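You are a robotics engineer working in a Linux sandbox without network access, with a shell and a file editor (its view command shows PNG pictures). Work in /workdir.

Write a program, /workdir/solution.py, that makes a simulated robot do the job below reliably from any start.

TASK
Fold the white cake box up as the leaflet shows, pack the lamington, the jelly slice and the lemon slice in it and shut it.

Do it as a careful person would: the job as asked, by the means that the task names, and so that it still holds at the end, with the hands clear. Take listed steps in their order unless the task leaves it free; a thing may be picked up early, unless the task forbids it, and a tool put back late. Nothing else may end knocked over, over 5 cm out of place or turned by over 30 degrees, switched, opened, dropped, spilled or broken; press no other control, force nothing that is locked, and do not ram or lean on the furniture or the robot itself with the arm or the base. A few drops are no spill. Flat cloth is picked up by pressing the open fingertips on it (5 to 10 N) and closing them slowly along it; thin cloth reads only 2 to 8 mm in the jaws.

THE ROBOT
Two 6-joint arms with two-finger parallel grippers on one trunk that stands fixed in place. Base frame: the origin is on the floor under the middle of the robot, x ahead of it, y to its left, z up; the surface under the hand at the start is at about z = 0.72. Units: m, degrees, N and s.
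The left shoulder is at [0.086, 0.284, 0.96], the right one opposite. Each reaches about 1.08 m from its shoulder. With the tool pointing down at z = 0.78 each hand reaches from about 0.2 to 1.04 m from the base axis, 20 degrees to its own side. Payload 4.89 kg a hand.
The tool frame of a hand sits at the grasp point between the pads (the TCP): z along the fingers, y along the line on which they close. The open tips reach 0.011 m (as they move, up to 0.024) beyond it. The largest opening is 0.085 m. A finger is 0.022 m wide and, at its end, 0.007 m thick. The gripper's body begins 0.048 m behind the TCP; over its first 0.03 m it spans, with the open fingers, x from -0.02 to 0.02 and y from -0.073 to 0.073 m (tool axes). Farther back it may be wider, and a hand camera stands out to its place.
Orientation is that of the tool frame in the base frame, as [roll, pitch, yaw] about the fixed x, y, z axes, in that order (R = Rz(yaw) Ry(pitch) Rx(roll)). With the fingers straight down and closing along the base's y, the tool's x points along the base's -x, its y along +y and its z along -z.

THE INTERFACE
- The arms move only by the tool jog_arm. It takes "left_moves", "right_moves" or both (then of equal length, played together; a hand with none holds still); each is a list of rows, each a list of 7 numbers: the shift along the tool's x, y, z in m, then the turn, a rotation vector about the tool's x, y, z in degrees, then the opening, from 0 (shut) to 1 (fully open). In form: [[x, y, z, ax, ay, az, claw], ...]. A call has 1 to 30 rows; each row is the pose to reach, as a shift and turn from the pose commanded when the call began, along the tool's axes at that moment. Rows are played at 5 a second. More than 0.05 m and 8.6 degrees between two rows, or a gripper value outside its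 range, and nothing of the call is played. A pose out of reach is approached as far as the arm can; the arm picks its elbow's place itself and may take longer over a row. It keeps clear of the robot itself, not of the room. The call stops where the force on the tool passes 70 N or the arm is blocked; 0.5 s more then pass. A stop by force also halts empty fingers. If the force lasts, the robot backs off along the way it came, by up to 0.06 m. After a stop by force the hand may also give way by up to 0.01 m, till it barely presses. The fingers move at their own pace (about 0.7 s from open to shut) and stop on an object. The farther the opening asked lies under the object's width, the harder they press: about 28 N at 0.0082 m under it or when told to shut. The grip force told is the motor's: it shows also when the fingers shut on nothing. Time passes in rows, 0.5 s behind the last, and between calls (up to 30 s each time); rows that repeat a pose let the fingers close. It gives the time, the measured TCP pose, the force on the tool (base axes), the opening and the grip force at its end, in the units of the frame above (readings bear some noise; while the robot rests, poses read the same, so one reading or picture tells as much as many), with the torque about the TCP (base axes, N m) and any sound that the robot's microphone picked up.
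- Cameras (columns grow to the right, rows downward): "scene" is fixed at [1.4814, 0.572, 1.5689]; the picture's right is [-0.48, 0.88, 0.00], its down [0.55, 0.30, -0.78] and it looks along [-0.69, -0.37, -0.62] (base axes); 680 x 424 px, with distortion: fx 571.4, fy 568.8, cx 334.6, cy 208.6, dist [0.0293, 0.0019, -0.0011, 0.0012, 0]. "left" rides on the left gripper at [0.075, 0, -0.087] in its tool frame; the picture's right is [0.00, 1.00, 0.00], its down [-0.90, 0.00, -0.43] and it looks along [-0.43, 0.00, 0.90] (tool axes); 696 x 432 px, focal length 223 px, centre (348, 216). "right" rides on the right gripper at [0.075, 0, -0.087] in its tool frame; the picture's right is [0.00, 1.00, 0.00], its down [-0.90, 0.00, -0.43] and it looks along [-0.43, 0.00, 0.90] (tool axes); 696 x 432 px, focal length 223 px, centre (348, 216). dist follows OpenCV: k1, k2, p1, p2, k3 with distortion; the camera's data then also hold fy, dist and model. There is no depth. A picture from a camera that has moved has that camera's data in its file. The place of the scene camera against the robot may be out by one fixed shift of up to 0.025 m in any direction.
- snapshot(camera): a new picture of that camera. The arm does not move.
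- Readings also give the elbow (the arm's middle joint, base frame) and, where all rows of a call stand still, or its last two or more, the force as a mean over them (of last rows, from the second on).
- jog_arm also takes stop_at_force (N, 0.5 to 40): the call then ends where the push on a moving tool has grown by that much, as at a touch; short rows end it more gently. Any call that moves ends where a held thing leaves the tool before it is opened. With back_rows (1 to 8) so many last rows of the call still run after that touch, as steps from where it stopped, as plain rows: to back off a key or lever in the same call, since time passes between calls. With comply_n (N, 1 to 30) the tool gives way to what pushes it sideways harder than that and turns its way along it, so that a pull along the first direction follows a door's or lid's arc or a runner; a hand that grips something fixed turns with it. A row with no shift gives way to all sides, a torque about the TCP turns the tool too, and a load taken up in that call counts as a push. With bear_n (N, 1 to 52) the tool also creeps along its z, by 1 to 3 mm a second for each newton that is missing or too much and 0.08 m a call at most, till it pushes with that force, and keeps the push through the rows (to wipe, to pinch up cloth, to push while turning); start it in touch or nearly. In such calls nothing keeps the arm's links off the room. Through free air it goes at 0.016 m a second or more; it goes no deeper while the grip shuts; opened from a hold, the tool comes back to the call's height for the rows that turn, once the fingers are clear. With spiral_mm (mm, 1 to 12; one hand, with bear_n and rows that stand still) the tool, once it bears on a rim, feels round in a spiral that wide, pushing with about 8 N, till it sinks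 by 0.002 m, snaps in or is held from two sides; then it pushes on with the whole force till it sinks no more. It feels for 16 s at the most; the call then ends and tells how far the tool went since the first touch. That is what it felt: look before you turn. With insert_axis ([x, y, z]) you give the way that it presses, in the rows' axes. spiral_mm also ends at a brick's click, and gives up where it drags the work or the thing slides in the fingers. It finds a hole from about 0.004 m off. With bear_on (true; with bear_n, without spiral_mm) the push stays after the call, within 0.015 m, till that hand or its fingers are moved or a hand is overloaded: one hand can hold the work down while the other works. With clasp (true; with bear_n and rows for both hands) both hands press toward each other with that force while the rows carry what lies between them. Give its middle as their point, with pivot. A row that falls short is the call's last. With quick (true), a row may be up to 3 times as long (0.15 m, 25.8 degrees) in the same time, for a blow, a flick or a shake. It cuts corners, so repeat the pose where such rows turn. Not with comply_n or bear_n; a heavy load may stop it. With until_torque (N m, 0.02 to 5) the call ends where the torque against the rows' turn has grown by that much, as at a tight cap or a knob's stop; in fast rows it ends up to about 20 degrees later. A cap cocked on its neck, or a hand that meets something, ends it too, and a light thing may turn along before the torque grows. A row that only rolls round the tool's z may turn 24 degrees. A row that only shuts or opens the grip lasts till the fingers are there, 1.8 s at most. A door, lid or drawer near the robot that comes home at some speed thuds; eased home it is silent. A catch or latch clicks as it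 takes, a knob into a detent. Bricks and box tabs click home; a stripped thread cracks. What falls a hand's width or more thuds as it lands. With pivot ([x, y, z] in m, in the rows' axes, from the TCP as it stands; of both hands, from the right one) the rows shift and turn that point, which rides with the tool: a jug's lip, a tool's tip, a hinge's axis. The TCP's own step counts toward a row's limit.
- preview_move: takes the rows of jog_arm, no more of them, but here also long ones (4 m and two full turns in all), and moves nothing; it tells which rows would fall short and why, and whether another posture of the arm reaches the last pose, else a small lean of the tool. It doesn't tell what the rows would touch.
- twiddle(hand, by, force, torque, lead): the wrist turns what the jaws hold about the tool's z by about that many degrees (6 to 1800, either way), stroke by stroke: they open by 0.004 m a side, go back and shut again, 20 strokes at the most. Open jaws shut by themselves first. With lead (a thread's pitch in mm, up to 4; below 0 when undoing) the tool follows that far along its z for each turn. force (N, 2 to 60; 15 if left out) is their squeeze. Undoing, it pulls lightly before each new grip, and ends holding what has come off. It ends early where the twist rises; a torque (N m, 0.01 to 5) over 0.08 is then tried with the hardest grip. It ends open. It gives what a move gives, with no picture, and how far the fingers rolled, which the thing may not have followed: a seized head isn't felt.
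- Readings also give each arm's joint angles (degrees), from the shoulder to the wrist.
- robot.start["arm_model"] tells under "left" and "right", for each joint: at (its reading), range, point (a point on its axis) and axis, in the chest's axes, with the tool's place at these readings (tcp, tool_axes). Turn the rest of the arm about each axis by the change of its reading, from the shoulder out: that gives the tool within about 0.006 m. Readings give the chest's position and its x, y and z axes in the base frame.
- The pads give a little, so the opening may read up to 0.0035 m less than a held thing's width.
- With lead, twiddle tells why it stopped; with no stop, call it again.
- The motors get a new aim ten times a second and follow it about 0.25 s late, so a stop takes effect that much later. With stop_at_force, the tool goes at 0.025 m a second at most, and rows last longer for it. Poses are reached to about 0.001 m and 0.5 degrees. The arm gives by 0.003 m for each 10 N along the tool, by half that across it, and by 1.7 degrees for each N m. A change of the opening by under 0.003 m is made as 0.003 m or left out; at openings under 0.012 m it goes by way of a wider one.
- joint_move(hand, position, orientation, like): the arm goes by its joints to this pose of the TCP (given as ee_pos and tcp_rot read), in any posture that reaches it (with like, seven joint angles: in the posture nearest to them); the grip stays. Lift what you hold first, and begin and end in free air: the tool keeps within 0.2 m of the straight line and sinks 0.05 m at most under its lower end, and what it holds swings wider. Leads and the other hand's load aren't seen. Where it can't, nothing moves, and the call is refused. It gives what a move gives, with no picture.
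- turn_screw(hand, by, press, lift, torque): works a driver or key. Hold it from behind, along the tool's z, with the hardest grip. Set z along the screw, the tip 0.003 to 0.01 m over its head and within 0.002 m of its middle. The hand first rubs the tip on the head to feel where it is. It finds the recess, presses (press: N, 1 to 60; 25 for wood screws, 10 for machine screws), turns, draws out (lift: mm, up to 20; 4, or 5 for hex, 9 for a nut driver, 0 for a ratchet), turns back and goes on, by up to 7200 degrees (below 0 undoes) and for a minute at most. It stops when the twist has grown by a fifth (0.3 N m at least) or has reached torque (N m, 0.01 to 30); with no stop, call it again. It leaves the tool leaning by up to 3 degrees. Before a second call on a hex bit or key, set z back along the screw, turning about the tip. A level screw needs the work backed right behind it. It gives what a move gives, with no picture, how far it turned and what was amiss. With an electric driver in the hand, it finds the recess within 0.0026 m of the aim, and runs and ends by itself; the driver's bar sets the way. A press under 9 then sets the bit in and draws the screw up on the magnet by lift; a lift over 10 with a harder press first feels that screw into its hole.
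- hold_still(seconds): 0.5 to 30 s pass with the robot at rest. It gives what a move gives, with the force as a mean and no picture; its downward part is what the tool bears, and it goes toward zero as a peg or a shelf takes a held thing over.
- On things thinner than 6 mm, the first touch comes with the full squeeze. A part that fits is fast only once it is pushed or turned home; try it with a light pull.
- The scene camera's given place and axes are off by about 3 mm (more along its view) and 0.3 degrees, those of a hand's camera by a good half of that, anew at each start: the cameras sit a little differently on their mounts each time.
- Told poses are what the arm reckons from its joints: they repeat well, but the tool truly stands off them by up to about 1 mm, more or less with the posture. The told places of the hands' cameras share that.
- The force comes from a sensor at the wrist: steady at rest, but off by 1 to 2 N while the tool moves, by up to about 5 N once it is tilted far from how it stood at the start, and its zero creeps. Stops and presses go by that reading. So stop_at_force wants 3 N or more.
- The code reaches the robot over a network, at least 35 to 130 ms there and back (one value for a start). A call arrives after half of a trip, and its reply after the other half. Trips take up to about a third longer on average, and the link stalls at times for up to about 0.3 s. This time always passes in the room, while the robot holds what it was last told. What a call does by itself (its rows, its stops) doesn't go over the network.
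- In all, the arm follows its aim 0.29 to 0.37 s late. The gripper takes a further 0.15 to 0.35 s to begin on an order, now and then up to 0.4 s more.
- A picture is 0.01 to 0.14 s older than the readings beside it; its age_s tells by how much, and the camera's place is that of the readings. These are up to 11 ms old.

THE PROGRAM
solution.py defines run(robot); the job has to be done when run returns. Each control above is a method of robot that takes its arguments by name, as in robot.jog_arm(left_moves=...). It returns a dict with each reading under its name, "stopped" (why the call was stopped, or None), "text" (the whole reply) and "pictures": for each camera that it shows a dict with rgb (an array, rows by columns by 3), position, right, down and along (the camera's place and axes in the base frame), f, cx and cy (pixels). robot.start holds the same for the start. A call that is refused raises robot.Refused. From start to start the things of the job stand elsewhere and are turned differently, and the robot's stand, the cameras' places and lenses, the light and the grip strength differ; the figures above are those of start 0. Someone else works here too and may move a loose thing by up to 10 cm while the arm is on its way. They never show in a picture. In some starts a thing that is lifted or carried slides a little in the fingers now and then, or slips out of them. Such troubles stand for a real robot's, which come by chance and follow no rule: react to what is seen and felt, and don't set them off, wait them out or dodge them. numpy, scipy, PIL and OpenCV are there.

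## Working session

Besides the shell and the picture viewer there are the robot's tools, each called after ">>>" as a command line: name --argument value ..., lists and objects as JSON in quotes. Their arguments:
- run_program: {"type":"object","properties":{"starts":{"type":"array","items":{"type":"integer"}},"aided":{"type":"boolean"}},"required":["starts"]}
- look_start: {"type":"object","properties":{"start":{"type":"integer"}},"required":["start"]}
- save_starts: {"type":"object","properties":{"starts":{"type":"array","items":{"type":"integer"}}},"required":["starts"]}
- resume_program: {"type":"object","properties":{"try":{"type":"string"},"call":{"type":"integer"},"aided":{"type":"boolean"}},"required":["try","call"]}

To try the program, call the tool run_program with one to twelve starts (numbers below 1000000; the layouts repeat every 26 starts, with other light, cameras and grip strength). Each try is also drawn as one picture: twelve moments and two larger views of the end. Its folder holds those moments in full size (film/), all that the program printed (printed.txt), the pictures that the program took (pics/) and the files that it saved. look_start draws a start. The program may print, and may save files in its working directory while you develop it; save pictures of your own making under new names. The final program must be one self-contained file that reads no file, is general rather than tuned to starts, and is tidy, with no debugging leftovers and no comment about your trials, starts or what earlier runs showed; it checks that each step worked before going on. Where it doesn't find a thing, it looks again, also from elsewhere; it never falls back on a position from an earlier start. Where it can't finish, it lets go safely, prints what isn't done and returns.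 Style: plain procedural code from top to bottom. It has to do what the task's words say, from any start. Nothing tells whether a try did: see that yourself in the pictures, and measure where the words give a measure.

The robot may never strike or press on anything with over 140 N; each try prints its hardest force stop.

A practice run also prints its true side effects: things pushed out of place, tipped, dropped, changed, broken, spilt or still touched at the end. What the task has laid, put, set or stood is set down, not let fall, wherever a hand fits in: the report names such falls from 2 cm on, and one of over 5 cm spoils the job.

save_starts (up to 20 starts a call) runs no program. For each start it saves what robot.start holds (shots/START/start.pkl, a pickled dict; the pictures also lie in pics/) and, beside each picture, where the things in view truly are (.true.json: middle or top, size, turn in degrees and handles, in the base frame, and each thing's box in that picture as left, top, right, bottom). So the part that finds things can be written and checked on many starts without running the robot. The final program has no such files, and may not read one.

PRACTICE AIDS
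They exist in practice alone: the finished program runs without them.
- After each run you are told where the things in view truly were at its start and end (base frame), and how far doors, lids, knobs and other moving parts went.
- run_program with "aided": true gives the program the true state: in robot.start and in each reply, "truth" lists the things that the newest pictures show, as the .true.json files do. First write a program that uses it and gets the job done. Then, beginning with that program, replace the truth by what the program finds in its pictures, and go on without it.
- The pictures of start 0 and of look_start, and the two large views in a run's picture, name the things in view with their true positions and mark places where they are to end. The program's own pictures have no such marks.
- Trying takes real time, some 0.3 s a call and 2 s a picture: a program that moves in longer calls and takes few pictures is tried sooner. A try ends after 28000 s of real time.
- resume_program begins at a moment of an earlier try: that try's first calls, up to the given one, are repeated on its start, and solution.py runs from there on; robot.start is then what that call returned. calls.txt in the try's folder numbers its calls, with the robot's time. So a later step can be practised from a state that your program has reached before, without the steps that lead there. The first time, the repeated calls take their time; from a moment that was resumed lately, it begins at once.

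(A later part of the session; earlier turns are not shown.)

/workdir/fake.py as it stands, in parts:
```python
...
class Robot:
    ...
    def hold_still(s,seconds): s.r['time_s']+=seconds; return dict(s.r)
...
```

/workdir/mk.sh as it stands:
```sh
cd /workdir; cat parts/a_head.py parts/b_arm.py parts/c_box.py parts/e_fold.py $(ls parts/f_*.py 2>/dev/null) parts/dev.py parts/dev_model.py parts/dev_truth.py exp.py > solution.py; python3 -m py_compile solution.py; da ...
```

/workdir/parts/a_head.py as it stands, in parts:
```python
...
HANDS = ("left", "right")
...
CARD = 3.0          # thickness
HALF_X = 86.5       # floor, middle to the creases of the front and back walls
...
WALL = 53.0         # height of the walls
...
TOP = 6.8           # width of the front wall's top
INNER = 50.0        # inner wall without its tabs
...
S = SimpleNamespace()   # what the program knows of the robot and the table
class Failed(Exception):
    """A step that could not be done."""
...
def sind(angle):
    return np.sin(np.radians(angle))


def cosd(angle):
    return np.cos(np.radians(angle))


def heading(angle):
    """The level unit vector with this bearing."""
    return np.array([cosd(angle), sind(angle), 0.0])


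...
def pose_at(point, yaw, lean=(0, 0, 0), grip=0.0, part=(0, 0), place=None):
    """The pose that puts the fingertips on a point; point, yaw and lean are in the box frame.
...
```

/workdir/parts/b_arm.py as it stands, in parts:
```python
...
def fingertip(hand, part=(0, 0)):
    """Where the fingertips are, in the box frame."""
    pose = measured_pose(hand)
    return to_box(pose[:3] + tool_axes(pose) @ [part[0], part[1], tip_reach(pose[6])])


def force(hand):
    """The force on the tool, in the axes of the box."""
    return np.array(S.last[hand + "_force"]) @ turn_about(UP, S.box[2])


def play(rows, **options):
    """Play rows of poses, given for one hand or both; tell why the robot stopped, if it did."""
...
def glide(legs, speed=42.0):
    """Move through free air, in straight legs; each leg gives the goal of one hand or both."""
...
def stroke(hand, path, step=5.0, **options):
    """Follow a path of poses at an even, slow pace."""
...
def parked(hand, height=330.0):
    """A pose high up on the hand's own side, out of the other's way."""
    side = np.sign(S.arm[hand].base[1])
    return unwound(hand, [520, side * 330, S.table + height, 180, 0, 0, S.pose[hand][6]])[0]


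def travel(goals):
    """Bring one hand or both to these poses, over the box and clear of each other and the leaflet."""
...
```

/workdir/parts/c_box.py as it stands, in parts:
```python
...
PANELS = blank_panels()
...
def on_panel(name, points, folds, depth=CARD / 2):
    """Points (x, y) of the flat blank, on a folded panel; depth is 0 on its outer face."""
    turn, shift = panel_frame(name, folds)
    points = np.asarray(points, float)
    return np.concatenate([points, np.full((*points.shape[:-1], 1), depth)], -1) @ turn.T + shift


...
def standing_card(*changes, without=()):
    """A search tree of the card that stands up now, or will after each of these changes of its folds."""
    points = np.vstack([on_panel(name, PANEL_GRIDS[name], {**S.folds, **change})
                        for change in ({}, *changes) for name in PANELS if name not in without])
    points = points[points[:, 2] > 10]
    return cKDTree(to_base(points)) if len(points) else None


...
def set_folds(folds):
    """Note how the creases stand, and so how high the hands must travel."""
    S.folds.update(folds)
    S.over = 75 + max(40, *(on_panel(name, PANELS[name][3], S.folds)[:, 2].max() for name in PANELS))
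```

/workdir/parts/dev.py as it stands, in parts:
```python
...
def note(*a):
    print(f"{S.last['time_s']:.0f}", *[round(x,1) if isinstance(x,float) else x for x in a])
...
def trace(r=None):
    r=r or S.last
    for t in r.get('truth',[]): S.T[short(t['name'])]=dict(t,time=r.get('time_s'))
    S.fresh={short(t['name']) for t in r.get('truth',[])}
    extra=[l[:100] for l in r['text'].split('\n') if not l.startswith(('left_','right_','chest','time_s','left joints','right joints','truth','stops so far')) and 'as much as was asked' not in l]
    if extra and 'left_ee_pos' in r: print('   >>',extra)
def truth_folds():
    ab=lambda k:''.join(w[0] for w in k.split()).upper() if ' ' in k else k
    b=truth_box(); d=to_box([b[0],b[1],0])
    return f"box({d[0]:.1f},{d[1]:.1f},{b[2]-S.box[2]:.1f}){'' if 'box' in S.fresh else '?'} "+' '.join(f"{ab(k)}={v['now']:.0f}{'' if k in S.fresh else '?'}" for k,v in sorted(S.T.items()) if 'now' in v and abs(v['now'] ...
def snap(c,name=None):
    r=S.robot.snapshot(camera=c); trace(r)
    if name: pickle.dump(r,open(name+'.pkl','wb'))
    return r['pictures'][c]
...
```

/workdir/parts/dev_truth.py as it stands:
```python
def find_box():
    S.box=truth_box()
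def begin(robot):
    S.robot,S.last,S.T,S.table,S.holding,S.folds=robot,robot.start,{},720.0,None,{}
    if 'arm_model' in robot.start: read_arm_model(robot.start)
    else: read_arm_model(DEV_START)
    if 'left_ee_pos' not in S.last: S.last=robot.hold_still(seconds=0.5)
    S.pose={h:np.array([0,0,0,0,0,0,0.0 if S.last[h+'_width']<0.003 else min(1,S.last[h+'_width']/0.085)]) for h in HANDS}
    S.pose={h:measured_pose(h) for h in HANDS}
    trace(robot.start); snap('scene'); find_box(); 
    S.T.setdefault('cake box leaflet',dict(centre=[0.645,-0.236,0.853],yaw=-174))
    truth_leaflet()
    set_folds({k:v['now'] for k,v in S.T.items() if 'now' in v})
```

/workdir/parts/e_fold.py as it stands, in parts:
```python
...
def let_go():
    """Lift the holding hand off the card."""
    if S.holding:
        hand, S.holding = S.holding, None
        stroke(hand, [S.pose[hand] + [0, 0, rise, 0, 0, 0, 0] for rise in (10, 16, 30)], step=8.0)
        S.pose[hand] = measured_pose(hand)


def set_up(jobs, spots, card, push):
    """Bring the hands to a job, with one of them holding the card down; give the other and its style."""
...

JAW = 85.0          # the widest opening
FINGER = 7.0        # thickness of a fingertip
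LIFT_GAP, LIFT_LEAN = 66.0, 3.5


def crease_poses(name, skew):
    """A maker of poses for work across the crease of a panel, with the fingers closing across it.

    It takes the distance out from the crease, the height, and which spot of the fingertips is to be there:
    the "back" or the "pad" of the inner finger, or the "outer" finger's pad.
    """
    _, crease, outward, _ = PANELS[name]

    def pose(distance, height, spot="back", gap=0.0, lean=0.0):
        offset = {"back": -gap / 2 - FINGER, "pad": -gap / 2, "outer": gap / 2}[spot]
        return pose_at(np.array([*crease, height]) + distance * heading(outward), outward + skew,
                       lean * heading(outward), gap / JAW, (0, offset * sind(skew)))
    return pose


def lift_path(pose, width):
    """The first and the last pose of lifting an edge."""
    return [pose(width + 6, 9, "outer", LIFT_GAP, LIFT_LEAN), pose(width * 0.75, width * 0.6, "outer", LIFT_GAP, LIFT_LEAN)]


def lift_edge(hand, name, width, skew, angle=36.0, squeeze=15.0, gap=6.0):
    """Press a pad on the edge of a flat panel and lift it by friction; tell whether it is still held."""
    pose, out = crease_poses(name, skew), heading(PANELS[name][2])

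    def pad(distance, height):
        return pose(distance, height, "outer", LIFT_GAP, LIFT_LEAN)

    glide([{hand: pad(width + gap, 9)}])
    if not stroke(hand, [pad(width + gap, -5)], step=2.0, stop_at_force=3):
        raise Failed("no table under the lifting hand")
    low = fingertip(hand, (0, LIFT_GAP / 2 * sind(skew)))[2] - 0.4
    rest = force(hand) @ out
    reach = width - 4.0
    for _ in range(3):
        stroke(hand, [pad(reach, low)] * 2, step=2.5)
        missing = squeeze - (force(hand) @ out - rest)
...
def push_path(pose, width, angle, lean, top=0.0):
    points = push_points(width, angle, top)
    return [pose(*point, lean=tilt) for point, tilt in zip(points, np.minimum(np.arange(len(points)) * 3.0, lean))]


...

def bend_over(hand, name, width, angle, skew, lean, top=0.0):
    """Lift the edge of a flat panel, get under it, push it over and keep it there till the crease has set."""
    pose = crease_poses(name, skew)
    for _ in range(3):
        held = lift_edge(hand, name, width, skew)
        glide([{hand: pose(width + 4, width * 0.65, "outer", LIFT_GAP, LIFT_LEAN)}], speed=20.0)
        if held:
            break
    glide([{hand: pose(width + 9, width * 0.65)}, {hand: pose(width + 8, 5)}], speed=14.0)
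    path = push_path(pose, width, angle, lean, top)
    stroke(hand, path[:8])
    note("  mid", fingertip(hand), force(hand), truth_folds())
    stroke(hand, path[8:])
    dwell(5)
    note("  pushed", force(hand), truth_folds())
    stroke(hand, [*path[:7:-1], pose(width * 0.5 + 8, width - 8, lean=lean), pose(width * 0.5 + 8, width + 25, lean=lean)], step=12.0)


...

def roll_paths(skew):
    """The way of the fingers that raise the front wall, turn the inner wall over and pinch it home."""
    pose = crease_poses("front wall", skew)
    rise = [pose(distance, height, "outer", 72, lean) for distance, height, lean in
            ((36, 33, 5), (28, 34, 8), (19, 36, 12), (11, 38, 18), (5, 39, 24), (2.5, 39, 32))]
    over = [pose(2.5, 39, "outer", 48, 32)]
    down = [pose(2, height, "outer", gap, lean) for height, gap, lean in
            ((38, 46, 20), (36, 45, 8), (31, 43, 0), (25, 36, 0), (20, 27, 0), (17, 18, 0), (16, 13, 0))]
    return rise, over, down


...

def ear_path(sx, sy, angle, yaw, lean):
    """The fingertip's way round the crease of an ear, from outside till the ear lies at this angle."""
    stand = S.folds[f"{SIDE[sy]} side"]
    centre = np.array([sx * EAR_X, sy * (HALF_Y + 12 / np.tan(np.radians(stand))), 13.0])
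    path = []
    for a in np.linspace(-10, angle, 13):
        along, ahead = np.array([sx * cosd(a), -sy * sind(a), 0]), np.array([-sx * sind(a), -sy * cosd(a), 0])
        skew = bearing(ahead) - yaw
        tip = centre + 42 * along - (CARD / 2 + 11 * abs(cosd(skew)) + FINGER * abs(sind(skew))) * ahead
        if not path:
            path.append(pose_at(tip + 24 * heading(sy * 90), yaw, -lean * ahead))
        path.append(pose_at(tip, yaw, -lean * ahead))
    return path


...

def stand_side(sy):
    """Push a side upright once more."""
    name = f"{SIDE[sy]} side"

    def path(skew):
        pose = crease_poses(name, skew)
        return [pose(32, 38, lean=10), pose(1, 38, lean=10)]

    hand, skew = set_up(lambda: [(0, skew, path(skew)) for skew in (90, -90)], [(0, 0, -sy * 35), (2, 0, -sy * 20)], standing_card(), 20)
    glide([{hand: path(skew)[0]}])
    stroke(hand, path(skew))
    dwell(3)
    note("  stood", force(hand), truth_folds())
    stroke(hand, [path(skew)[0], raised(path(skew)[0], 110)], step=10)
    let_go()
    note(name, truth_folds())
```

```bash
cd /workdir
python3 - <<'E'
s=open('/workdir/parts/e_fold.py').read()
a=s.index('def roll_paths'); b=s.index('def ear_path')
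new='''def on_inner_wall(wall, top, inner, radius):
    """A point of the inner wall's outer face at these folds, as distance from the front crease and height."""
    folds = {"front wall": wall, "wall top": top, "inner wall": inner}
    x, _, z = on_panel("inner wall", (HALF_X + WALL + TOP + radius, 0), folds, 0)
    return np.array([x - HALF_X, z])


def roll_paths(skew):
    """The ways of the fingers that crease the front wall's top, raise the wall, and turn the inner wall down."""
    pose = crease_poses("front wall", skew)
    crease = [pose(WALL + TOP + INNER + 8, 1.5)]
    crease += [pose(*on_inner_wall(*folds, INNER) - [1.5, 8]) for folds in
               ((0, 7, 4), (6, 12, 8), (12, 20, 11), (17, 32, 13), (18, 45, 14), (15, 60, 14))]
    crease += [pose(*on_inner_wall(*folds, radius)) for *folds, radius in
               ((9, 78, 14, 42), (3, 98, 14, 41), (0, 118, 14, 39), (0, 138, 14, 37))]
    rise = [pose(WALL + 12, 2, "outer", 72, 3)]
    rise += [pose(56 * cosd(a) + 2.5 * sind(a), max(2, 56 * sind(a) - 9), "outer", gap, lean) for a, gap, lean in
             ((14, 72, 3), (25, 72, 3), (37, 74, 4), (50, 78, 8), (62, 80, 14), (75, 80, 22), (88, 80, 30))]
    down = []
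    for fold, radius, lean in ((-14, 37, 28), (0, 36, 19), (15, 36, 10), (30, 36, 3), (45, 37, 0), (60, 38, 0), (75, 39, 0), (86, 40, 0)):
        distance, height = on_inner_wall(90, 90, fold, radius)
        down.append(pose(distance, height, "pad", (2 - distance) / cosd(lean), lean))
    return crease, rise, down


def roll_front_wall():
    def jobs():
        return [(0, skew, [*lift_path(crease_poses("inner wall", skew), INNER), *itertools.chain(*roll_paths(skew))])
                for skew in (90, -90)]

    def show(tag):
        note(tag, fingertip(hand), force(hand), round(S.last[hand + "_width"] * 1000), truth_folds())

    hand, skew = set_up(jobs, [(0, -50, 0), (2, -35, 0), (1, -45, 20), (1, -45, -20)], standing_card(), 35)
    get_under(hand, "inner wall", INNER, skew)
    snap("scene")
    crease, rise, down = roll_paths(skew)
    for part in (crease[:3], crease[3:5], crease[5:7], crease[7:9], crease[9:]):
        stroke(hand, part)
        show("  crease")
    pose = crease_poses("front wall", skew)
    stroke(hand, [*crease[:6:-1], pose(WALL + 30, 45), pose(WALL + 45, 70)], step=12)
    show("creased")
    find_box()
    glide([{hand: pose(WALL + 45, 75, "outer", LIFT_GAP, LIFT_LEAN)}, {hand: pose(WALL + 45, 12, "outer", LIFT_GAP, LIFT_LEAN)}])
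    lift_edge(hand, "front wall", WALL + 4, skew, squeeze=13.0, gap=12.0)
    crease, rise, down = roll_paths(skew)
    stroke(hand, [pose(WALL + 14, 30, "outer", 72, 3), rise[0]], step=8)
    show("  let down")
    for part in (rise[1:4], rise[4:6], rise[6:], *[[p] for p in down]):
        stroke(hand, part + part[-1:], step=5.0)
        snap("scene")
        show("  roll")
    squeeze = pose(-3.4, 14, "pad", 0.0)
    play({hand: [squeeze] * 5})
    show("  pinch")
    play({hand: [pose(-3.4 - 15, 16, "pad", 30.0)] * 4})
    show("  open")
    stroke(hand, [pose(-3.4 - 15, 75, "pad", 30.0)], step=12)
    let_go()
    note("front", truth_folds())


'''
s=s[:a]+new+s[b:]
a=s.index('def bend_over'); b=s.index('    path = push_path(pose, width, angle, lean, top)')
s=s[:a]+'''def get_under(hand, name, width, skew):
    """Lift the edge of a flat panel and bring the shut fingers down to the table beside it."""
    pose = crease_poses(name, skew)
    for _ in range(3):
        held = lift_edge(hand, name, width, skew)
        glide([{hand: pose(width + 4, width * 0.65, "outer", LIFT_GAP, LIFT_LEAN)}], speed=20.0)
        if held:
            break
    glide([{hand: pose(width + 9, width * 0.65)}, {hand: pose(width + 8, 5)}], speed=14.0)


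def bend_over(hand, name, width, angle, skew, lean, top=0.0):
    """Get under a flat panel, push it over and keep it there till the crease has set."""
    get_under(hand, name, width, skew)
    pose = crease_poses(name, skew)
'''+s[b:]
open('/workdir/parts/e_fold.py','w').write(s)
s=open('/workdir/parts/dev.py').read()
s=s.replace("if 'now' in v and abs(v['now'])>1.5)","if 'now' in v and abs(v['now'])>1.5 and ab(k) not in getattr(S,'mute',()))").replace("l[:100]","l[:160]")
open('/workdir/parts/dev.py','w').write(s)
E
cat > exp.py <<'E'
def run(robot):
    begin(robot); S.mute=('LBE','RBE','RFE','RS')
    S.folds.update({'right side':82})
    roll_front_wall()
    travel({h:parked(h) for h in HANDS}); snap('scene'); note(truth_folds())
E
sh mk.sh && python3 fake.py 0 2>&1| grep -i 'choice\|start\|Err\|Fail\|roll'
```

```text
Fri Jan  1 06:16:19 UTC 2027
0 choice 23 left 90 hold [-54.  -4.  29.] 225.0 [ -5. -11.]
72   roll [95.8 -0.  27.3] [0. 0. 0.] 74 box(0.0,0.0,0.0) 
74   roll [76.2 -0.  50.1] [0. 0. 0.] 80 box(0.0,0.0,0.0) 
76   roll [56.3 -0.  67. ] [0. 0. 0.] 80 box(0.0,0.0,0.0) 
77   roll [66.3 -0.  53.1] [0. 0. 0.] 50 box(0.0,0.0,0.0) 
78   roll [66.1 -0.  48.3] [0. 0. 0.] 47 box(0.0,0.0,0.0) 
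79   roll [66.5 -0.  42.8] [0. 0. 0.] 45 box(0.0,0.0,0.0) 
80   roll [68.1 -0.  36.7] [0. 0. 0.] 41 box(0.0,0.0,0.0) 
81   roll [70.5 -0.  29.4] [0. 0. 0.] 36 box(0.0,0.0,0.0) 
82   roll [74.  -0.  22.3] [0. 0. 0.] 29 box(0.0,0.0,0.0) 
84   roll [78.3 -0.  17.2] [0. 0. 0.] 20 box(0.0,0.0,0.0) 
84   roll [82.  -0.  14.7] [0. 0. 0.] 13 box(0.0,0.0,0.0) 
start 0 calls 56 sim 94.59999999999997 cpu 0.332352876663208
```

>>> resume_program --try "018_start0" --call 76 --aided true

```text
start 0: the program ran to its end; ended at 298 s after 55 calls; force stops 0; side effects: none; picture: runs/019_start0/film.png
truly, at the start (base frame, m): white cake box middle [0.63, 0.129, 0.721], turned 111.0 degrees; lamington middle [0.946, 0.124, 0.743], turned 146.0 degrees; white cake box inside top [0.628, 0.129, 0.723], turned 111.0 degrees; jelly slice middle [0.9, 0.065, 0.742], turned 139.0 degrees; lemon slice middle [0.854, 0.006, 0.742], turned 144.0 degrees; cake box leaflet middle [0.645, -0.236, 0.853], turned -174.0 degrees; white cake box right front ear middle [0.697, 0.27, 0.721], turned to -0.0 degrees (shut 90.0, open 0.0); white cake box right side middle [0.592, 0.231, 0.721], turned to -0.0 degrees (shut 90.0, open 0.0); white cake box left back ear middle [0.563, -0.011, 0.721], turned to 0.0 degrees (shut 90.0, open 0.0); white cake box left lid wing middle [0.454, -0.041, 0.721], turned to 0.0 degrees (shut 90.0, open 0.0); white cake box right back ear middle [0.487, 0.191, 0.721], turned to 0.0 degrees (shut 90.0, open 0.0); white cake box left side middle [0.668, 0.028, 0.721], turned to -0.0 degrees (shut 90.0, open 0.0); white cake box lid middle [0.423, 0.051, 0.721], turned to 0.0 degrees (shut 90.0, open 0.0); white cake box front wall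 middle [0.736, 0.169, 0.721], turned to -0.0 degrees (shut 90.0, open 0.0); white cake box back wall middle [0.524, 0.089, 0.721], turned to -0.0 degrees (shut 90.0, open 0.0); white cake box wall top middle [0.764, 0.18, 0.721], turned to -0.0 degrees (shut 90.0, open 0.0)
truly, at the end (base frame, m): white cake box middle [0.636, 0.132, 0.722], turned 111.0 degrees; lamington middle [0.946, 0.124, 0.743], turned 146.0 degrees; white cake box inside top [0.634, 0.131, 0.723], turned 111.0 degrees; jelly slice middle [0.9, 0.065, 0.742], turned 139.0 degrees; lemon slice middle [0.854, 0.006, 0.742], turned 144.0 degrees; cake box leaflet middle [0.645, -0.236, 0.853], turned -174.0 degrees; white cake box right side middle [0.606, 0.212, 0.748], turned to 82.2 degrees (shut 90.0, open 0.0); white cake box right back ear middle [0.529, 0.153, 0.752], turned to 71.3 degrees (shut 90.0, open 0.0); white cake box right front ear middle [0.701, 0.218, 0.752], turned to 73.7 degrees (shut 90.0, open 0.0); white cake box right lid wing middle [0.391, 0.144, 0.722], turned to 0.0 degrees (shut 90.0, open 0.0); white cake box back wall middle [0.53, 0.092, 0.721], turned to -0.0 degrees (shut 90.0, open 0.0); white cake box left back ear middle [0.57, 0.046, 0.752], turned to 73.0 degrees (shut 90.0, open 0.0); white cake box front wall middle [0.742, 0.172, 0.722], turned to 0.0 degrees (shut 90.0, open 0.0); white cake box left front ear middle [0.741, 0.11, 0.752], turned to 73.7 degrees (shut 90.0, open 0.0); white cake box left side middle [0.666, 0.052, 0.748], turned to 82.0 degrees (shut 90.0, open 0.0); white cake box wall top middle [0.77, 0.182, 0.722], turned to 4.9 degrees (shut 90.0, open 0.0)
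truly, parts that move: white cake box right front ear turns from 90 (shut) to 0 (open) degrees: -0 at the start, -22.1 to 130.4 on the way, 73.7 at the end; white cake box right side turns from 90 (shut) to 0 (open) degrees: -0 at the start, -0 to 144.2 on the way, 82.2 at the end; white cake box left back ear turns from 90 (shut) to 0 (open) degrees: 0 at the start, -18.8 to 129.5 on the way, 73 at the end; white cake box left lid wing turns from 90 (shut) to 0 (open) degrees: 0 at the start, 0 to 0 on the way, 0 at the end; white cake box right back ear turns from 90 (shut) to 0 (open) degrees: 0 at the start, -22.1 to 126.5 on the way, 71.3 at the end; white cake box left side turns from 90 (shut) to 0 (open) degrees: -0 at the start, -0 to 143 on the way, 82 at the end; white cake box lid turns from 90 (shut) to 0 (open) degrees: 0 at the start, 0 to 0 on the way, 0 at the end; white cake box front wall turns from 90 (shut) to 0 (open) degrees: -0 at the start, -0 to 0.3 on the way, 0 at the end
   >> ['taken']
217 choice 23 left 90 hold [-54.  -4.  29.] 225.0 [ -5. -11.]
232   edge 0.7 -4.0 [196.7   0.7   1.7] [11.8 -0.5 -0.1]
233   edge 0.7 -5.1 [196.4   1.1   2.5] [14.5 -1.8  0.3]
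235   lifted True [10.3  1.2  2.6] box(0.3,0.3,0.2) IW=18 LFE=74 LS=82 WT=17
241   crease [201.3   0.9  23.5] [9.8 0.4 2.3] 0 box(0.4,0.5,0.3) IW=16 LFE=74 LS=82 WT=15
244   crease [172.1   0.6  57.4] [ 0.2 -0.1 -0.1] 0 box(0.6,0.4,0.2) IW=4 LFE=74 LS=82 WT=6
246   crease [147.2   0.3  64. ] [-0.   0.2  0. ] 0 box(0.7,0.6,0.1) IW=4 LFE=74 LS=82 WT=6
248   crease [129.1  -0.   48.5] [-0.2  0.1 -0.2] 0 box(1.2,0.4,0.1) IW=4 LFE=74 LS=82 WT=6
250   crease [109.1   0.1  24.4] [-0.4 -0.2  0.2] 0 box(1.5,0.5,0.1) IW=4 LFE=74 LS=82 WT=6
254 creased [191.    0.9  70.3] [-0.9  0.4 -0.2] 0 box(1.5,0.5,0.1) IW=4 LFE=74 LS=82 WT=6
261   edge 4.7 -4.0 [139.6  -0.6   4.2] [ 0.1 -0.5  0.1]
262   edge 4.7 -8.0 [135.5  -0.7   4.5] [-0.2  0.2 -0.4]
263   edge 4.7 -12.0 [131.6  -0.2   5. ] [-0.1  0.  -0.3]
266   lifted False [-0.6  0.1 -0.5] box(0.3,0.1,-0.1) IW=4 LFE=74 LS=82 WT=5
268   let down [116.   -0.4   5.8] [-0.8  0.8  4.4] 72 box(0.3,0.1,-0.1) IW=2 LFE=74 LS=82
271   roll [96.4 -0.5 26.7] [-0.5 -0.1 -0.5] 75 box(0.3,0.1,-0.1) IW=4 LFE=74 LS=82 WT=5
274   roll [76.5 -0.4 50.1] [-0.2 -0.3 -0.5] 81 box(0.3,0.1,-0.1) IW=4 LFE=74 LS=82 WT=5
276   roll [56.7 -0.2 67.8] [-0.9 -2.1 -0.9] 81 box(0.3,0.1,-0.1) IW=4 LFE=74 LS=82 WT=5
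277   roll [66.6 -0.3 52.9] [-1.8 -1.3 -0.3] 50 box(0.3,0.1,-0.1) IW=4 LFE=74 LS=82 WT=5
279   roll [66.2 -0.1 48.3] [-0.6 -0.8 -0.5] 47 box(0.4,0.0,-0.2) IW=4 LFE=74 LS=82 WT=5
280   roll [66.7 -0.7 43.6] [-0.6 -0.5 -0.1] 44 box(0.4,0.0,-0.2) IW=4 LFE=74 LS=82 WT=5
282   roll [68.4 -0.9 37.1] [-0.4  0.1  0.1] 41 box(0.4,0.0,-0.2) IW=4 LFE=74 LS=82 WT=5
283   roll [70.9 -0.1 29.7] [-0.3  0.  -0.1] 36 box(0.4,0.0,-0.2) IW=4 LFE=74 LS=82 WT=5
284   roll [74.3 -0.3 22.2] [-1.1 -0.2  0. ] 29 box(0.6,-0.0,-0.2) IW=4 LFE=74 LS=82 WT=5
286   roll [78.7 -0.4 17.2] [-0.8 -0.4 -0.3] 20 box(0.6,-0.0,-0.2) IW=4 LFE=74 LS=82 WT=5
287   roll [82.2 -1.  14.4] [-0.5 -0.5 -0.3] 13 box(0.6,-0.0,-0.2) IW=4 LFE=74 LS=82 WT=5
288   pinch [83.5 -0.2 13.8] [-0.2 -0.3 -0.3] 0 box(0.6,-0.0,-0.2) IW=4 LFE=74 LS=82 WT=5
290   open [83.  -0.1 15.5] [-0.2 -0.2 -0.3] 30 box(0.8,-0.1,-0.1) IW=4 LFE=74 LS=82 WT=5
294 front box(-0.4,-0.5,-0.1) IW=4 LFE=74 LS=82 WT=5
298 box(-0.4,-0.5,-0.1) IW=4? LFE=74 LS=82 WT=5
```

```bash
cd /workdir && ls runs/019_start0/film runs/019_start0/pics | head -40; python3 - <<'E'
from PIL import Image
import glob
a=Image.open('/workdir/runs/019_start0/film.png').crop((840,780,1080,1000)).resize((720,660),Image.LANCZOS)
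b=Image.open('/workdir/shots/0/pics/000_left.png').convert('RGB').crop((380,230,620,432)).resize((720,606),Image.LANCZOS)
W=Image.new('RGB',(1440,660)); W.paste(a,(0,0)); W.paste(b,(720,0)); W=W.point(lambda v:int(255*(v/255)**0.6)); W.save('/workdir/tmp/m.png')
E
```

```text
runs/019_start0/film:
00_0s.png
01_28s.png
02_64s.png
03_99s.png
04_130s.png
05_169s.png
06_201s.png
07_230s.png
08_271s.png
09_279s.png
10_284s.png
11_298s.png

runs/019_start0/pics:
101_scene.json
101_scene.png
102_scene.json
102_scene.png
115_scene.json
115_scene.png
133_scene.json
133_scene.png
135_scene.json
135_scene.png
137_scene.json
137_scene.png
139_scene.json
139_scene.png
141_scene.json
141_scene.png
143_scene.json
143_scene.png
145_scene.json
145_scene.png
147_scene.json
147_scene.png
149_scene.json
149_scene.png
151_scene.json
```

View /workdir/tmp/m.png

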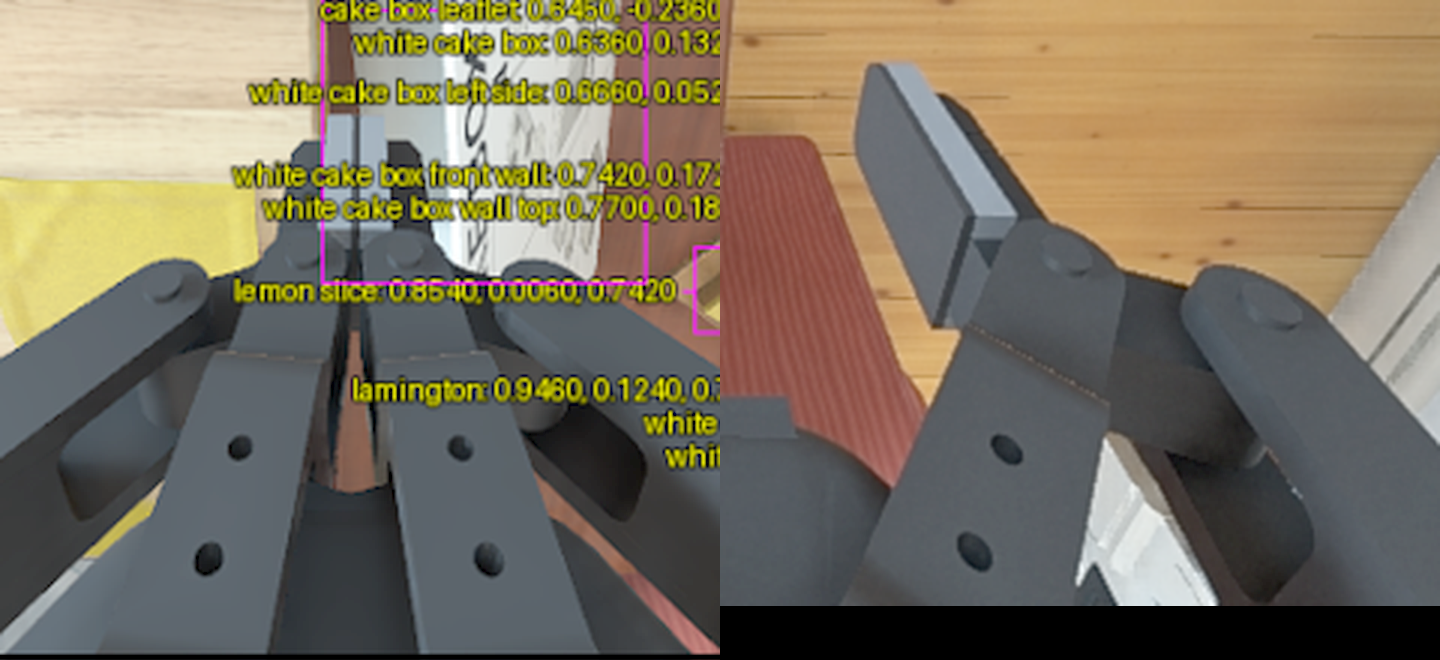

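```bash
cd /workdir
python3 - <<'E'
s=open('/workdir/parts/e_fold.py').read()
a=s.index('JAW = 85.0'); b=s.index('def ear_path')
new='''JAW = 85.0          # the widest opening
FINGER = 12.0       # thickness of a finger with the block behind its pad


def pad_poses(name, skew):
    """A maker of poses for work across the crease of a panel, with the fingers closing across it.

    It takes the distance out from the crease and the height of the lower edge of the outer finger's pad,
    the gap between the pads, and the outward lean of the wrist.
    """
    _, crease, outward, _ = PANELS[name]

    def pad(distance, height, gap=66.0, lean=3.5):
        return pose_at(np.array([*crease, height]) + distance * heading(outward), outward + skew,
                       lean * heading(outward), gap / JAW, (0, gap / 2 * sind(skew)))
    return pad


def lift_edge(hand, name, width, skew, squeeze=15.0, clear=6.0):
    """Press the pad on the edge of a flat panel, lift it by friction till its crease takes a set, and get under it."""
    pad, out = pad_poses(name, skew), heading(PANELS[name][2])
    for _ in range(3):
        glide([{hand: pad(width + clear, 9)}])
        if not stroke(hand, [pad(width + clear, -5)], step=2.0, stop_at_force=3):
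            raise Failed("no table under the lifting hand")
        low = fingertip(hand, (0, 33 * sind(skew)))[2] - 0.4
        rest = force(hand) @ out
        reach = width - squeeze / 2.8
        for _ in range(3):
            stroke(hand, [pad(reach, low)] * 2, step=2.5)
            missing = squeeze - (force(hand) @ out - rest)
            note("  edge", low, reach - width, fingertip(hand, (0, 33 * sind(skew))), force(hand))
            if abs(missing) < 3.0:
                break
            reach -= np.clip(missing / 2.6, -3, 4)
        stroke(hand, [pad(reach * cosd(a), low + (width + reach) / 2 * sind(a)) for a in np.linspace(0, 40, 7)])
        held = force(hand) @ out - rest > 3.0
        note("  lifted", held, force(hand), truth_folds())
        stroke(hand, [pad(width + 1, width * 0.62), pad(width + 8, width * 0.45), pad(width + 8, 9)], step=8.0)
        if held:
            return
    raise Failed(f"the edge of the {name} slipped off the pad")


def bend_path(pad, width, angle, lean):
    """The way of a pad that takes a panel at its lifted edge and pushes it over to this angle."""
    below = width * 0.2
    path = [pad(width + 6, 1.8)]
    for a in (14, 25, 37, 50, 63, 76):
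        tilt = np.interp(a, [30, 80], [3.5, lean])
        height = max(1.8, CARD / 2 * (1 - cosd(a)) + width * sind(a) - below)
        on_edge = width * cosd(a) + CARD / 2 * sind(a) - below * np.tan(np.radians(tilt)) - 1.0
        on_face = (height - CARD / 2) / np.tan(np.radians(a)) + CARD / 2 / sind(a)
        path.append(pad(max(on_edge, on_face), height, np.interp(a, [35, 80], [66, 32]), tilt))
    radius = width - below
    return path + [pad(radius * cosd(a) + CARD / 2 * sind(a), CARD / 2 * (1 - cosd(a)) + radius * sind(a), 32, lean)
                   for a in np.linspace(90, angle, 7)]


def dwell(seconds):
    S.last = S.robot.hold_still(seconds=seconds)
    trace()


def fold_flat_panel(name, width, angle, spots):
    """Raise a panel that lies on the table and keep it bent well past upright, so that it stays standing."""
    def jobs():
        return [(0.1 * abs(lean - 12), (skew, lean), bend_path(pad_poses(name, skew), width, angle, lean))
                for skew in (90, -90) for lean in (4, 12, 20)]

    hand, (skew, lean) = set_up(jobs, spots, standing_card({name: 90}, {name: angle}), 35)
    lift_edge(hand, name, width, skew)
    pad = pad_poses(name, skew)
    path = bend_path(pad, width, angle, lean)
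    stroke(hand, path)
    dwell(5)
    note("  pushed", force(hand), truth_folds())
    stroke(hand, [*path[:6:-1], pad(25, width - 8, 60, lean), pad(28, width + 25, 60, lean)], step=12.0)
    let_go()
    set_folds({name: 82})
    note(name, truth_folds())


def on_inner_wall(wall, top, inner, radius):
    """A point of the inner wall's outer face at these folds, as distance from the front crease and height."""
    folds = {"front wall": wall, "wall top": top, "inner wall": inner}
    x, _, z = on_panel("inner wall", (HALF_X + WALL + TOP + radius, 0), folds, 0)
    return np.array([x - HALF_X, z])


def roll_paths(skew):
    """The ways of the fingers that crease the front wall's top, raise the wall, and turn the inner wall down."""
    pad = pad_poses("front wall", skew)
    crease = [pad(WALL + TOP + INNER + 6, 1.8)]
    crease += [pad(*on_inner_wall(*folds, INNER) - [2, 8.5]) for folds in
               ((0, 8, 6), (6, 13, 9), (12, 21, 12), (17, 32, 13), (18, 45, 14), (15, 60, 14))]
    crease += [pad(*on_inner_wall(*folds, radius)) for *folds, radius in
               ((9, 78, 14, 42), (3, 98, 14, 41), (0, 118, 14, 39), (0, 138, 14, 37))]
    rise = [pad(WALL + 11, 1.8, 72)]
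    rise += [pad(56 * cosd(a) + 2.5 * sind(a), max(1.8, 56 * sind(a) - 9), gap, lean) for a, gap, lean in
             ((14, 72, 3), (25, 72, 3), (37, 74, 4), (50, 78, 8), (62, 80, 14), (75, 80, 22), (88, 80, 30))]
    down = []
    for fold, radius, lean in ((-14, 37, 28), (0, 36, 19), (15, 36, 10), (30, 36, 3), (45, 37, 0), (60, 38, 0), (75, 39, 0), (86, 40, 0)):
        distance, height = on_inner_wall(90, 90, fold, radius)
        down.append(pad(2, height - (2 - distance) * np.tan(np.radians(lean)), (2 - distance) / cosd(lean), lean))
    return crease, rise, down


def roll_front_wall():
    def jobs():
        return [(0, skew, list(itertools.chain(*roll_paths(skew)))) for skew in (90, -90)]

    def show(tag):
        note(tag, fingertip(hand, (0, S.last[hand + "_width"] * 500 * sind(skew))), force(hand), round(S.last[hand + "_width"] * 1000), truth_folds())

    hand, skew = set_up(jobs, [(0, -50, 0), (2, -35, 0), (1, -45, 20), (1, -45, -20)], standing_card(), 35)
    lift_edge(hand, "inner wall", INNER, skew)
    snap("scene")
    crease, rise, down = roll_paths(skew)
    for part in (crease[:3], crease[3:5], crease[5:7], crease[7:9], crease[9:]):
        stroke(hand, part)
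        show("  crease")
    pad = pad_poses("front wall", skew)
    stroke(hand, [*crease[:6:-1], pad(WALL + 30, 35), pad(WALL + 25, 12)], step=12)
    show("creased")
    find_box()
    lift_edge(hand, "front wall", WALL + 4, skew, squeeze=13.0, clear=12.0)
    show("  let down")
    crease, rise, down = roll_paths(skew)
    for part in (rise[:4], rise[4:6], rise[6:], *[[p] for p in down]):
        stroke(hand, part + part[-1:], step=5.0)
        snap("scene")
        show("  roll")
    play({hand: [pad(-3.4, 14, 0, 0)] * 5})
    show("  pinch")
    play({hand: [pad(11.6, 16, 30, 0)] * 4})
    show("  open")
    stroke(hand, [pad(11.6, 75, 30, 0)], step=12)
    let_go()
    note("front", truth_folds())


'''
s=s[:a]+new+s[b:]
s=s[:s.index('def stand_side')].rstrip()+'\n'
open('/workdir/parts/e_fold.py','w').write(s)
E
sh mk.sh && python3 fake.py 0 2>&1| grep -i 'choice\|start\|Err\|Fail\|roll'
```

```text
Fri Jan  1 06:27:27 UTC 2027
0 choice 23 left 90 hold [-54.  -4.  29.] 225.0 [ -5. -11.]
    t=time.time(); r=Robot(n); m.run(r); print('start',n,'calls',r.calls,'sim',r.r['time_s'],'cpu',time.time()-t)
    roll_front_wall()
  File "/workdir/solution.py", line 640, in roll_front_wall
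    raise Failed(f"the edge of the {name} slipped off the pad")
sol.Failed: the edge of the inner wall slipped off the pad
```

>>> resume_program --try "018_start0" --call 76 --aided true

```text
start 0: the program ran to its end; ended at 294 s after 51 calls; force stops 0; side effects: cake box front is still touched; cake box roll is still touched; cake box inner is still touched; picture: runs/020_start0/film.png
truly, at the start (base frame, m): white cake box middle [0.63, 0.129, 0.721], turned 111.0 degrees; lamington middle [0.946, 0.124, 0.743], turned 146.0 degrees; white cake box inside top [0.628, 0.129, 0.723], turned 111.0 degrees; jelly slice middle [0.9, 0.065, 0.742], turned 139.0 degrees; lemon slice middle [0.854, 0.006, 0.742], turned 144.0 degrees; cake box leaflet middle [0.645, -0.236, 0.853], turned -174.0 degrees; white cake box right front ear middle [0.697, 0.27, 0.721], turned to -0.0 degrees (shut 90.0, open 0.0); white cake box right side middle [0.592, 0.231, 0.721], turned to -0.0 degrees (shut 90.0, open 0.0); white cake box left back ear middle [0.563, -0.011, 0.721], turned to 0.0 degrees (shut 90.0, open 0.0); white cake box left lid wing middle [0.454, -0.041, 0.721], turned to 0.0 degrees (shut 90.0, open 0.0); white cake box right back ear middle [0.487, 0.191, 0.721], turned to 0.0 degrees (shut 90.0, open 0.0); white cake box left side middle [0.668, 0.028, 0.721], turned to -0.0 degrees (shut 90.0, open 0.0); white cake box lid middle [0.423, 0.051, 0.721], turned to 0.0 degrees (shut 90.0, open 0.0); white cake box front wall middle [0.736, 0.169, 0.721], turned to -0.0 degrees (shut 90.0, open 0.0); white cake box back wall middle [0.524, 0.089, 0.721], turned to -0.0 degrees (shut 90.0, open 0.0); white cake box wall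 top middle [0.764, 0.18, 0.721], turned to -0.0 degrees (shut 90.0, open 0.0)
truly, at the end (base frame, m): white cake box middle [0.519, 0.274, 0.946], turned -180.0 degrees; lamington middle [0.946, 0.124, 0.743], turned 146.0 degrees; white cake box inside top [0.519, 0.272, 0.946], turned -180.0 degrees; jelly slice middle [0.9, 0.065, 0.742], turned 139.0 degrees; lemon slice middle [0.854, 0.006, 0.742], turned 144.0 degrees; white cake box inner wall middle [0.518, 0.329, 1.057], turned to 100.5 degrees (shut 90.0, open 0.0); white cake box front wall middle [0.518, 0.346, 1.03], turned to 29.1 degrees (shut 90.0, open 0.0); white cake box wall top middle [0.518, 0.355, 1.058], turned to 17.3 degrees (shut 90.0, open 0.0); white cake box left front ear middle [0.575, 0.322, 1.029], turned to 74.5 degrees (shut 90.0, open 0.0); white cake box right front ear middle [0.462, 0.321, 1.029], turned to 74.4 degrees (shut 90.0, open 0.0); white cake box left side middle [0.603, 0.257, 0.965], turned to 83.5 degrees (shut 90.0, open 0.0); white cake box right side middle [0.434, 0.256, 0.965], turned to 83.9 degrees (shut 90.0, open 0.0); white cake box left back ear middle [0.576, 0.187, 0.905], turned to 72.3 degrees (shut 90.0, open 0.0); white cake box right back ear middle [0.462, 0.186, 0.904], turned to 70.7 degrees (shut 90.0, open 0.0); white cake box back wall middle [0.519, 0.19, 0.87], turned to 2.1 degrees (shut 90.0, open 0.0); cake box leaflet middle [0.645, -0.236, 0.853], turned -174.0 degrees
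truly, parts that move: white cake box right front ear turns from 90 (shut) to 0 (open) degrees: -0 at the start, -0 to 96.6 on the way, 74.4 at the end; white cake box right side turns from 90 (shut) to 0 (open) degrees: -0 at the start, -0 to 86.4 on the way, 83.9 at the end; white cake box left back ear turns from 90 (shut) to 0 (open) degrees: 0 at the start, 0 to 73 on the way, 72.3 at the end; white cake box left lid wing turns from 90 (shut) to 0 (open) degrees: 0 at the start, 0 to 0 on the way, 0 at the end; white cake box right back ear turns from 90 (shut) to 0 (open) degrees: 0 at the start, 0 to 71.3 on the way, 70.7 at the end; white cake box left side turns from 90 (shut) to 0 (open) degrees: -0 at the start, -0 to 86.4 on the way, 83.5 at the end; white cake box lid turns from 90 (shut) to 0 (open) degrees: 0 at the start, -0.1 to 5.2 on the way, 5.2 at the end; white cake box front wall turns from 90 (shut) to 0 (open) degrees: -0 at the start, -0 to 84.4 on the way, 29.1 at the end
aken']
217 choice 23 left 90 hold [-54.  -4.  29.] 225.0 [ -5. -11.]
232   edge 0.9 -5.4 [196.2  -0.3   2.9] [13.6  0.1 -0.1]
235   lifted True [9.2 1.9 4. ] box(0.3,0.1,0.1) IW=22 LFE=74 LS=82 WT=17
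239   crease [190.7  -0.7  24.4] [4.7 0.9 0.3] 66 box(0.5,0.2,0.1) FW=3 IW=15 LFE=74 LS=82 WT=12
242   crease [165.7  -0.7  57.7] [ 3.5 -0.7  0.3] 66 box(0.5,0.2,0.1) FW=13 IW=23 LFE=74 LS=82 WT=29
244   crease [140.4  -0.9  63.8] [3.  0.1 0.8] 66 box(0.5,0.2,0.1) FW=12 IW=23 LFE=74 LS=82 WT=57
246   crease [122.3  -0.6  49. ] [1.1 0.1 1.5] 66 box(0.6,0.4,-0.1) IW=22 LFE=74 LS=82 WT=92
248   crease [102.4  -0.5  26.1] [1.  0.1 2. ] 66 box(0.8,0.4,-0.2) IW=21 LFE=88 LS=82 WT=131
251 creased [163.8  -0.9  11.9] [-0.5 -0.1  0.6] 65 box(1.2,0.4,0.1) IW=10 LFE=74 LS=82 WT=67
256   edge 0.7 -4.6 [141.1  -0.9   2.4] [5.6 0.2 1.9]
257   edge 0.7 -7.4 [140.3  -0.5   2.1] [11.4 -1.1  0.3]
261   lifted True [ 6.6 -0.3  1.9] box(0.1,0.2,-0.1) FW=40 IW=7 LFE=75 LS=80 WT=70
263   let down [151.    0.    9.2] [-0.7  0.3  0.6] 65 box(0.1,0.2,-0.1) FW=16 IW=7 LFE=74 LS=80 WT=67
266   roll [133.9  -0.   24.7] [ 1.1 -0.3 -1.2] 76 box(0.1,0.2,-0.1) FW=29 IW=10 LFE=74 LS=80 WT=70
268   roll [117.4   0.3  42.6] [ 4.5 -0.8  1.3] 80 box(0.1,0.2,-0.1) FW=55 IW=10 LFE=78 LS=76 WT=68
270   roll [91.9  0.2 48. ] [ 2.5 -0.2 -0.6] 80 box(0.1,0.2,-0.1) FW=84 IW=10 LFE=97 LS=76 WT=56
271   roll [96.2  0.1 41.6] [ 4.8 -0.6  3.4] 61 box(0.1,0.2,-0.1) FW=78 IW=15 LFE=88 LS=77 WT=59
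273   roll [95.8 -0.2 41.5] [2.8 0.6 4. ] 60 box(0.1,0.2,-0.1) FW=79 IW=22 LFE=93 LS=78 WT=60
274   roll [96.1 -0.2 41.9] [3.4 1.  5.9] 57 box(0.1,0.2,-0.1) FW=79 IW=52 LFE=91 LS=79 WT=42
276   roll [96.7 -0.1 41.7] [ 0.8  3.2 13.1] 54 box(0.3,0.1,0.1) FW=80 IW=78 LFE=89 LS=80 WT=23
278   roll [98.2 -0.6 39.2] [-2.   3.4 20. ] 53 box(0.3,0.1,0.1) FW=79 IW=85 LFE=87 LS=81 WT=20
279   roll [98.  -1.7 31. ] [-9.3  2.5 19.1] 53 box(0.3,0.1,0.1) FW=79 IW=87 LFE=87 LS=82 WT=19
280   roll [97.8 -2.1 26.7] [-21.    3.1  24.2] 52 box(0.7,0.2,-0.1) FW=80 IW=93 LFE=88 LS=83 WT=16
281   roll [100.2  -2.   22. ] [-21.5   0.2  19.7] 51 box(3.7,0.1,-0.2) FW=80 IW=97 LFE=88 LS=84 WT=14
283   pinch [100.7  -2.4  19. ] [-23.3  -1.7  15.1] 51 box(4.0,-0.0,-0.2) FW=80 IW=98 LFE=88 LS=85 WT=16
286   open [101.1  -1.8  18.8] [-22.2  -1.5  10. ] 52 box(4.2,-0.1,-0.2) FW=80 IW=100 LFE=88 LS=86 WT=17
289 front box(9.9,1.4,0.4) BW=10 FW=59 IW=100 LFE=87 LS=86 lid=5 WT=15
294 box(-59.6,174.4,-290.3) BW=2 FW=29 IW=100 LFE=74 LS=84 lid=5? WT=17
```

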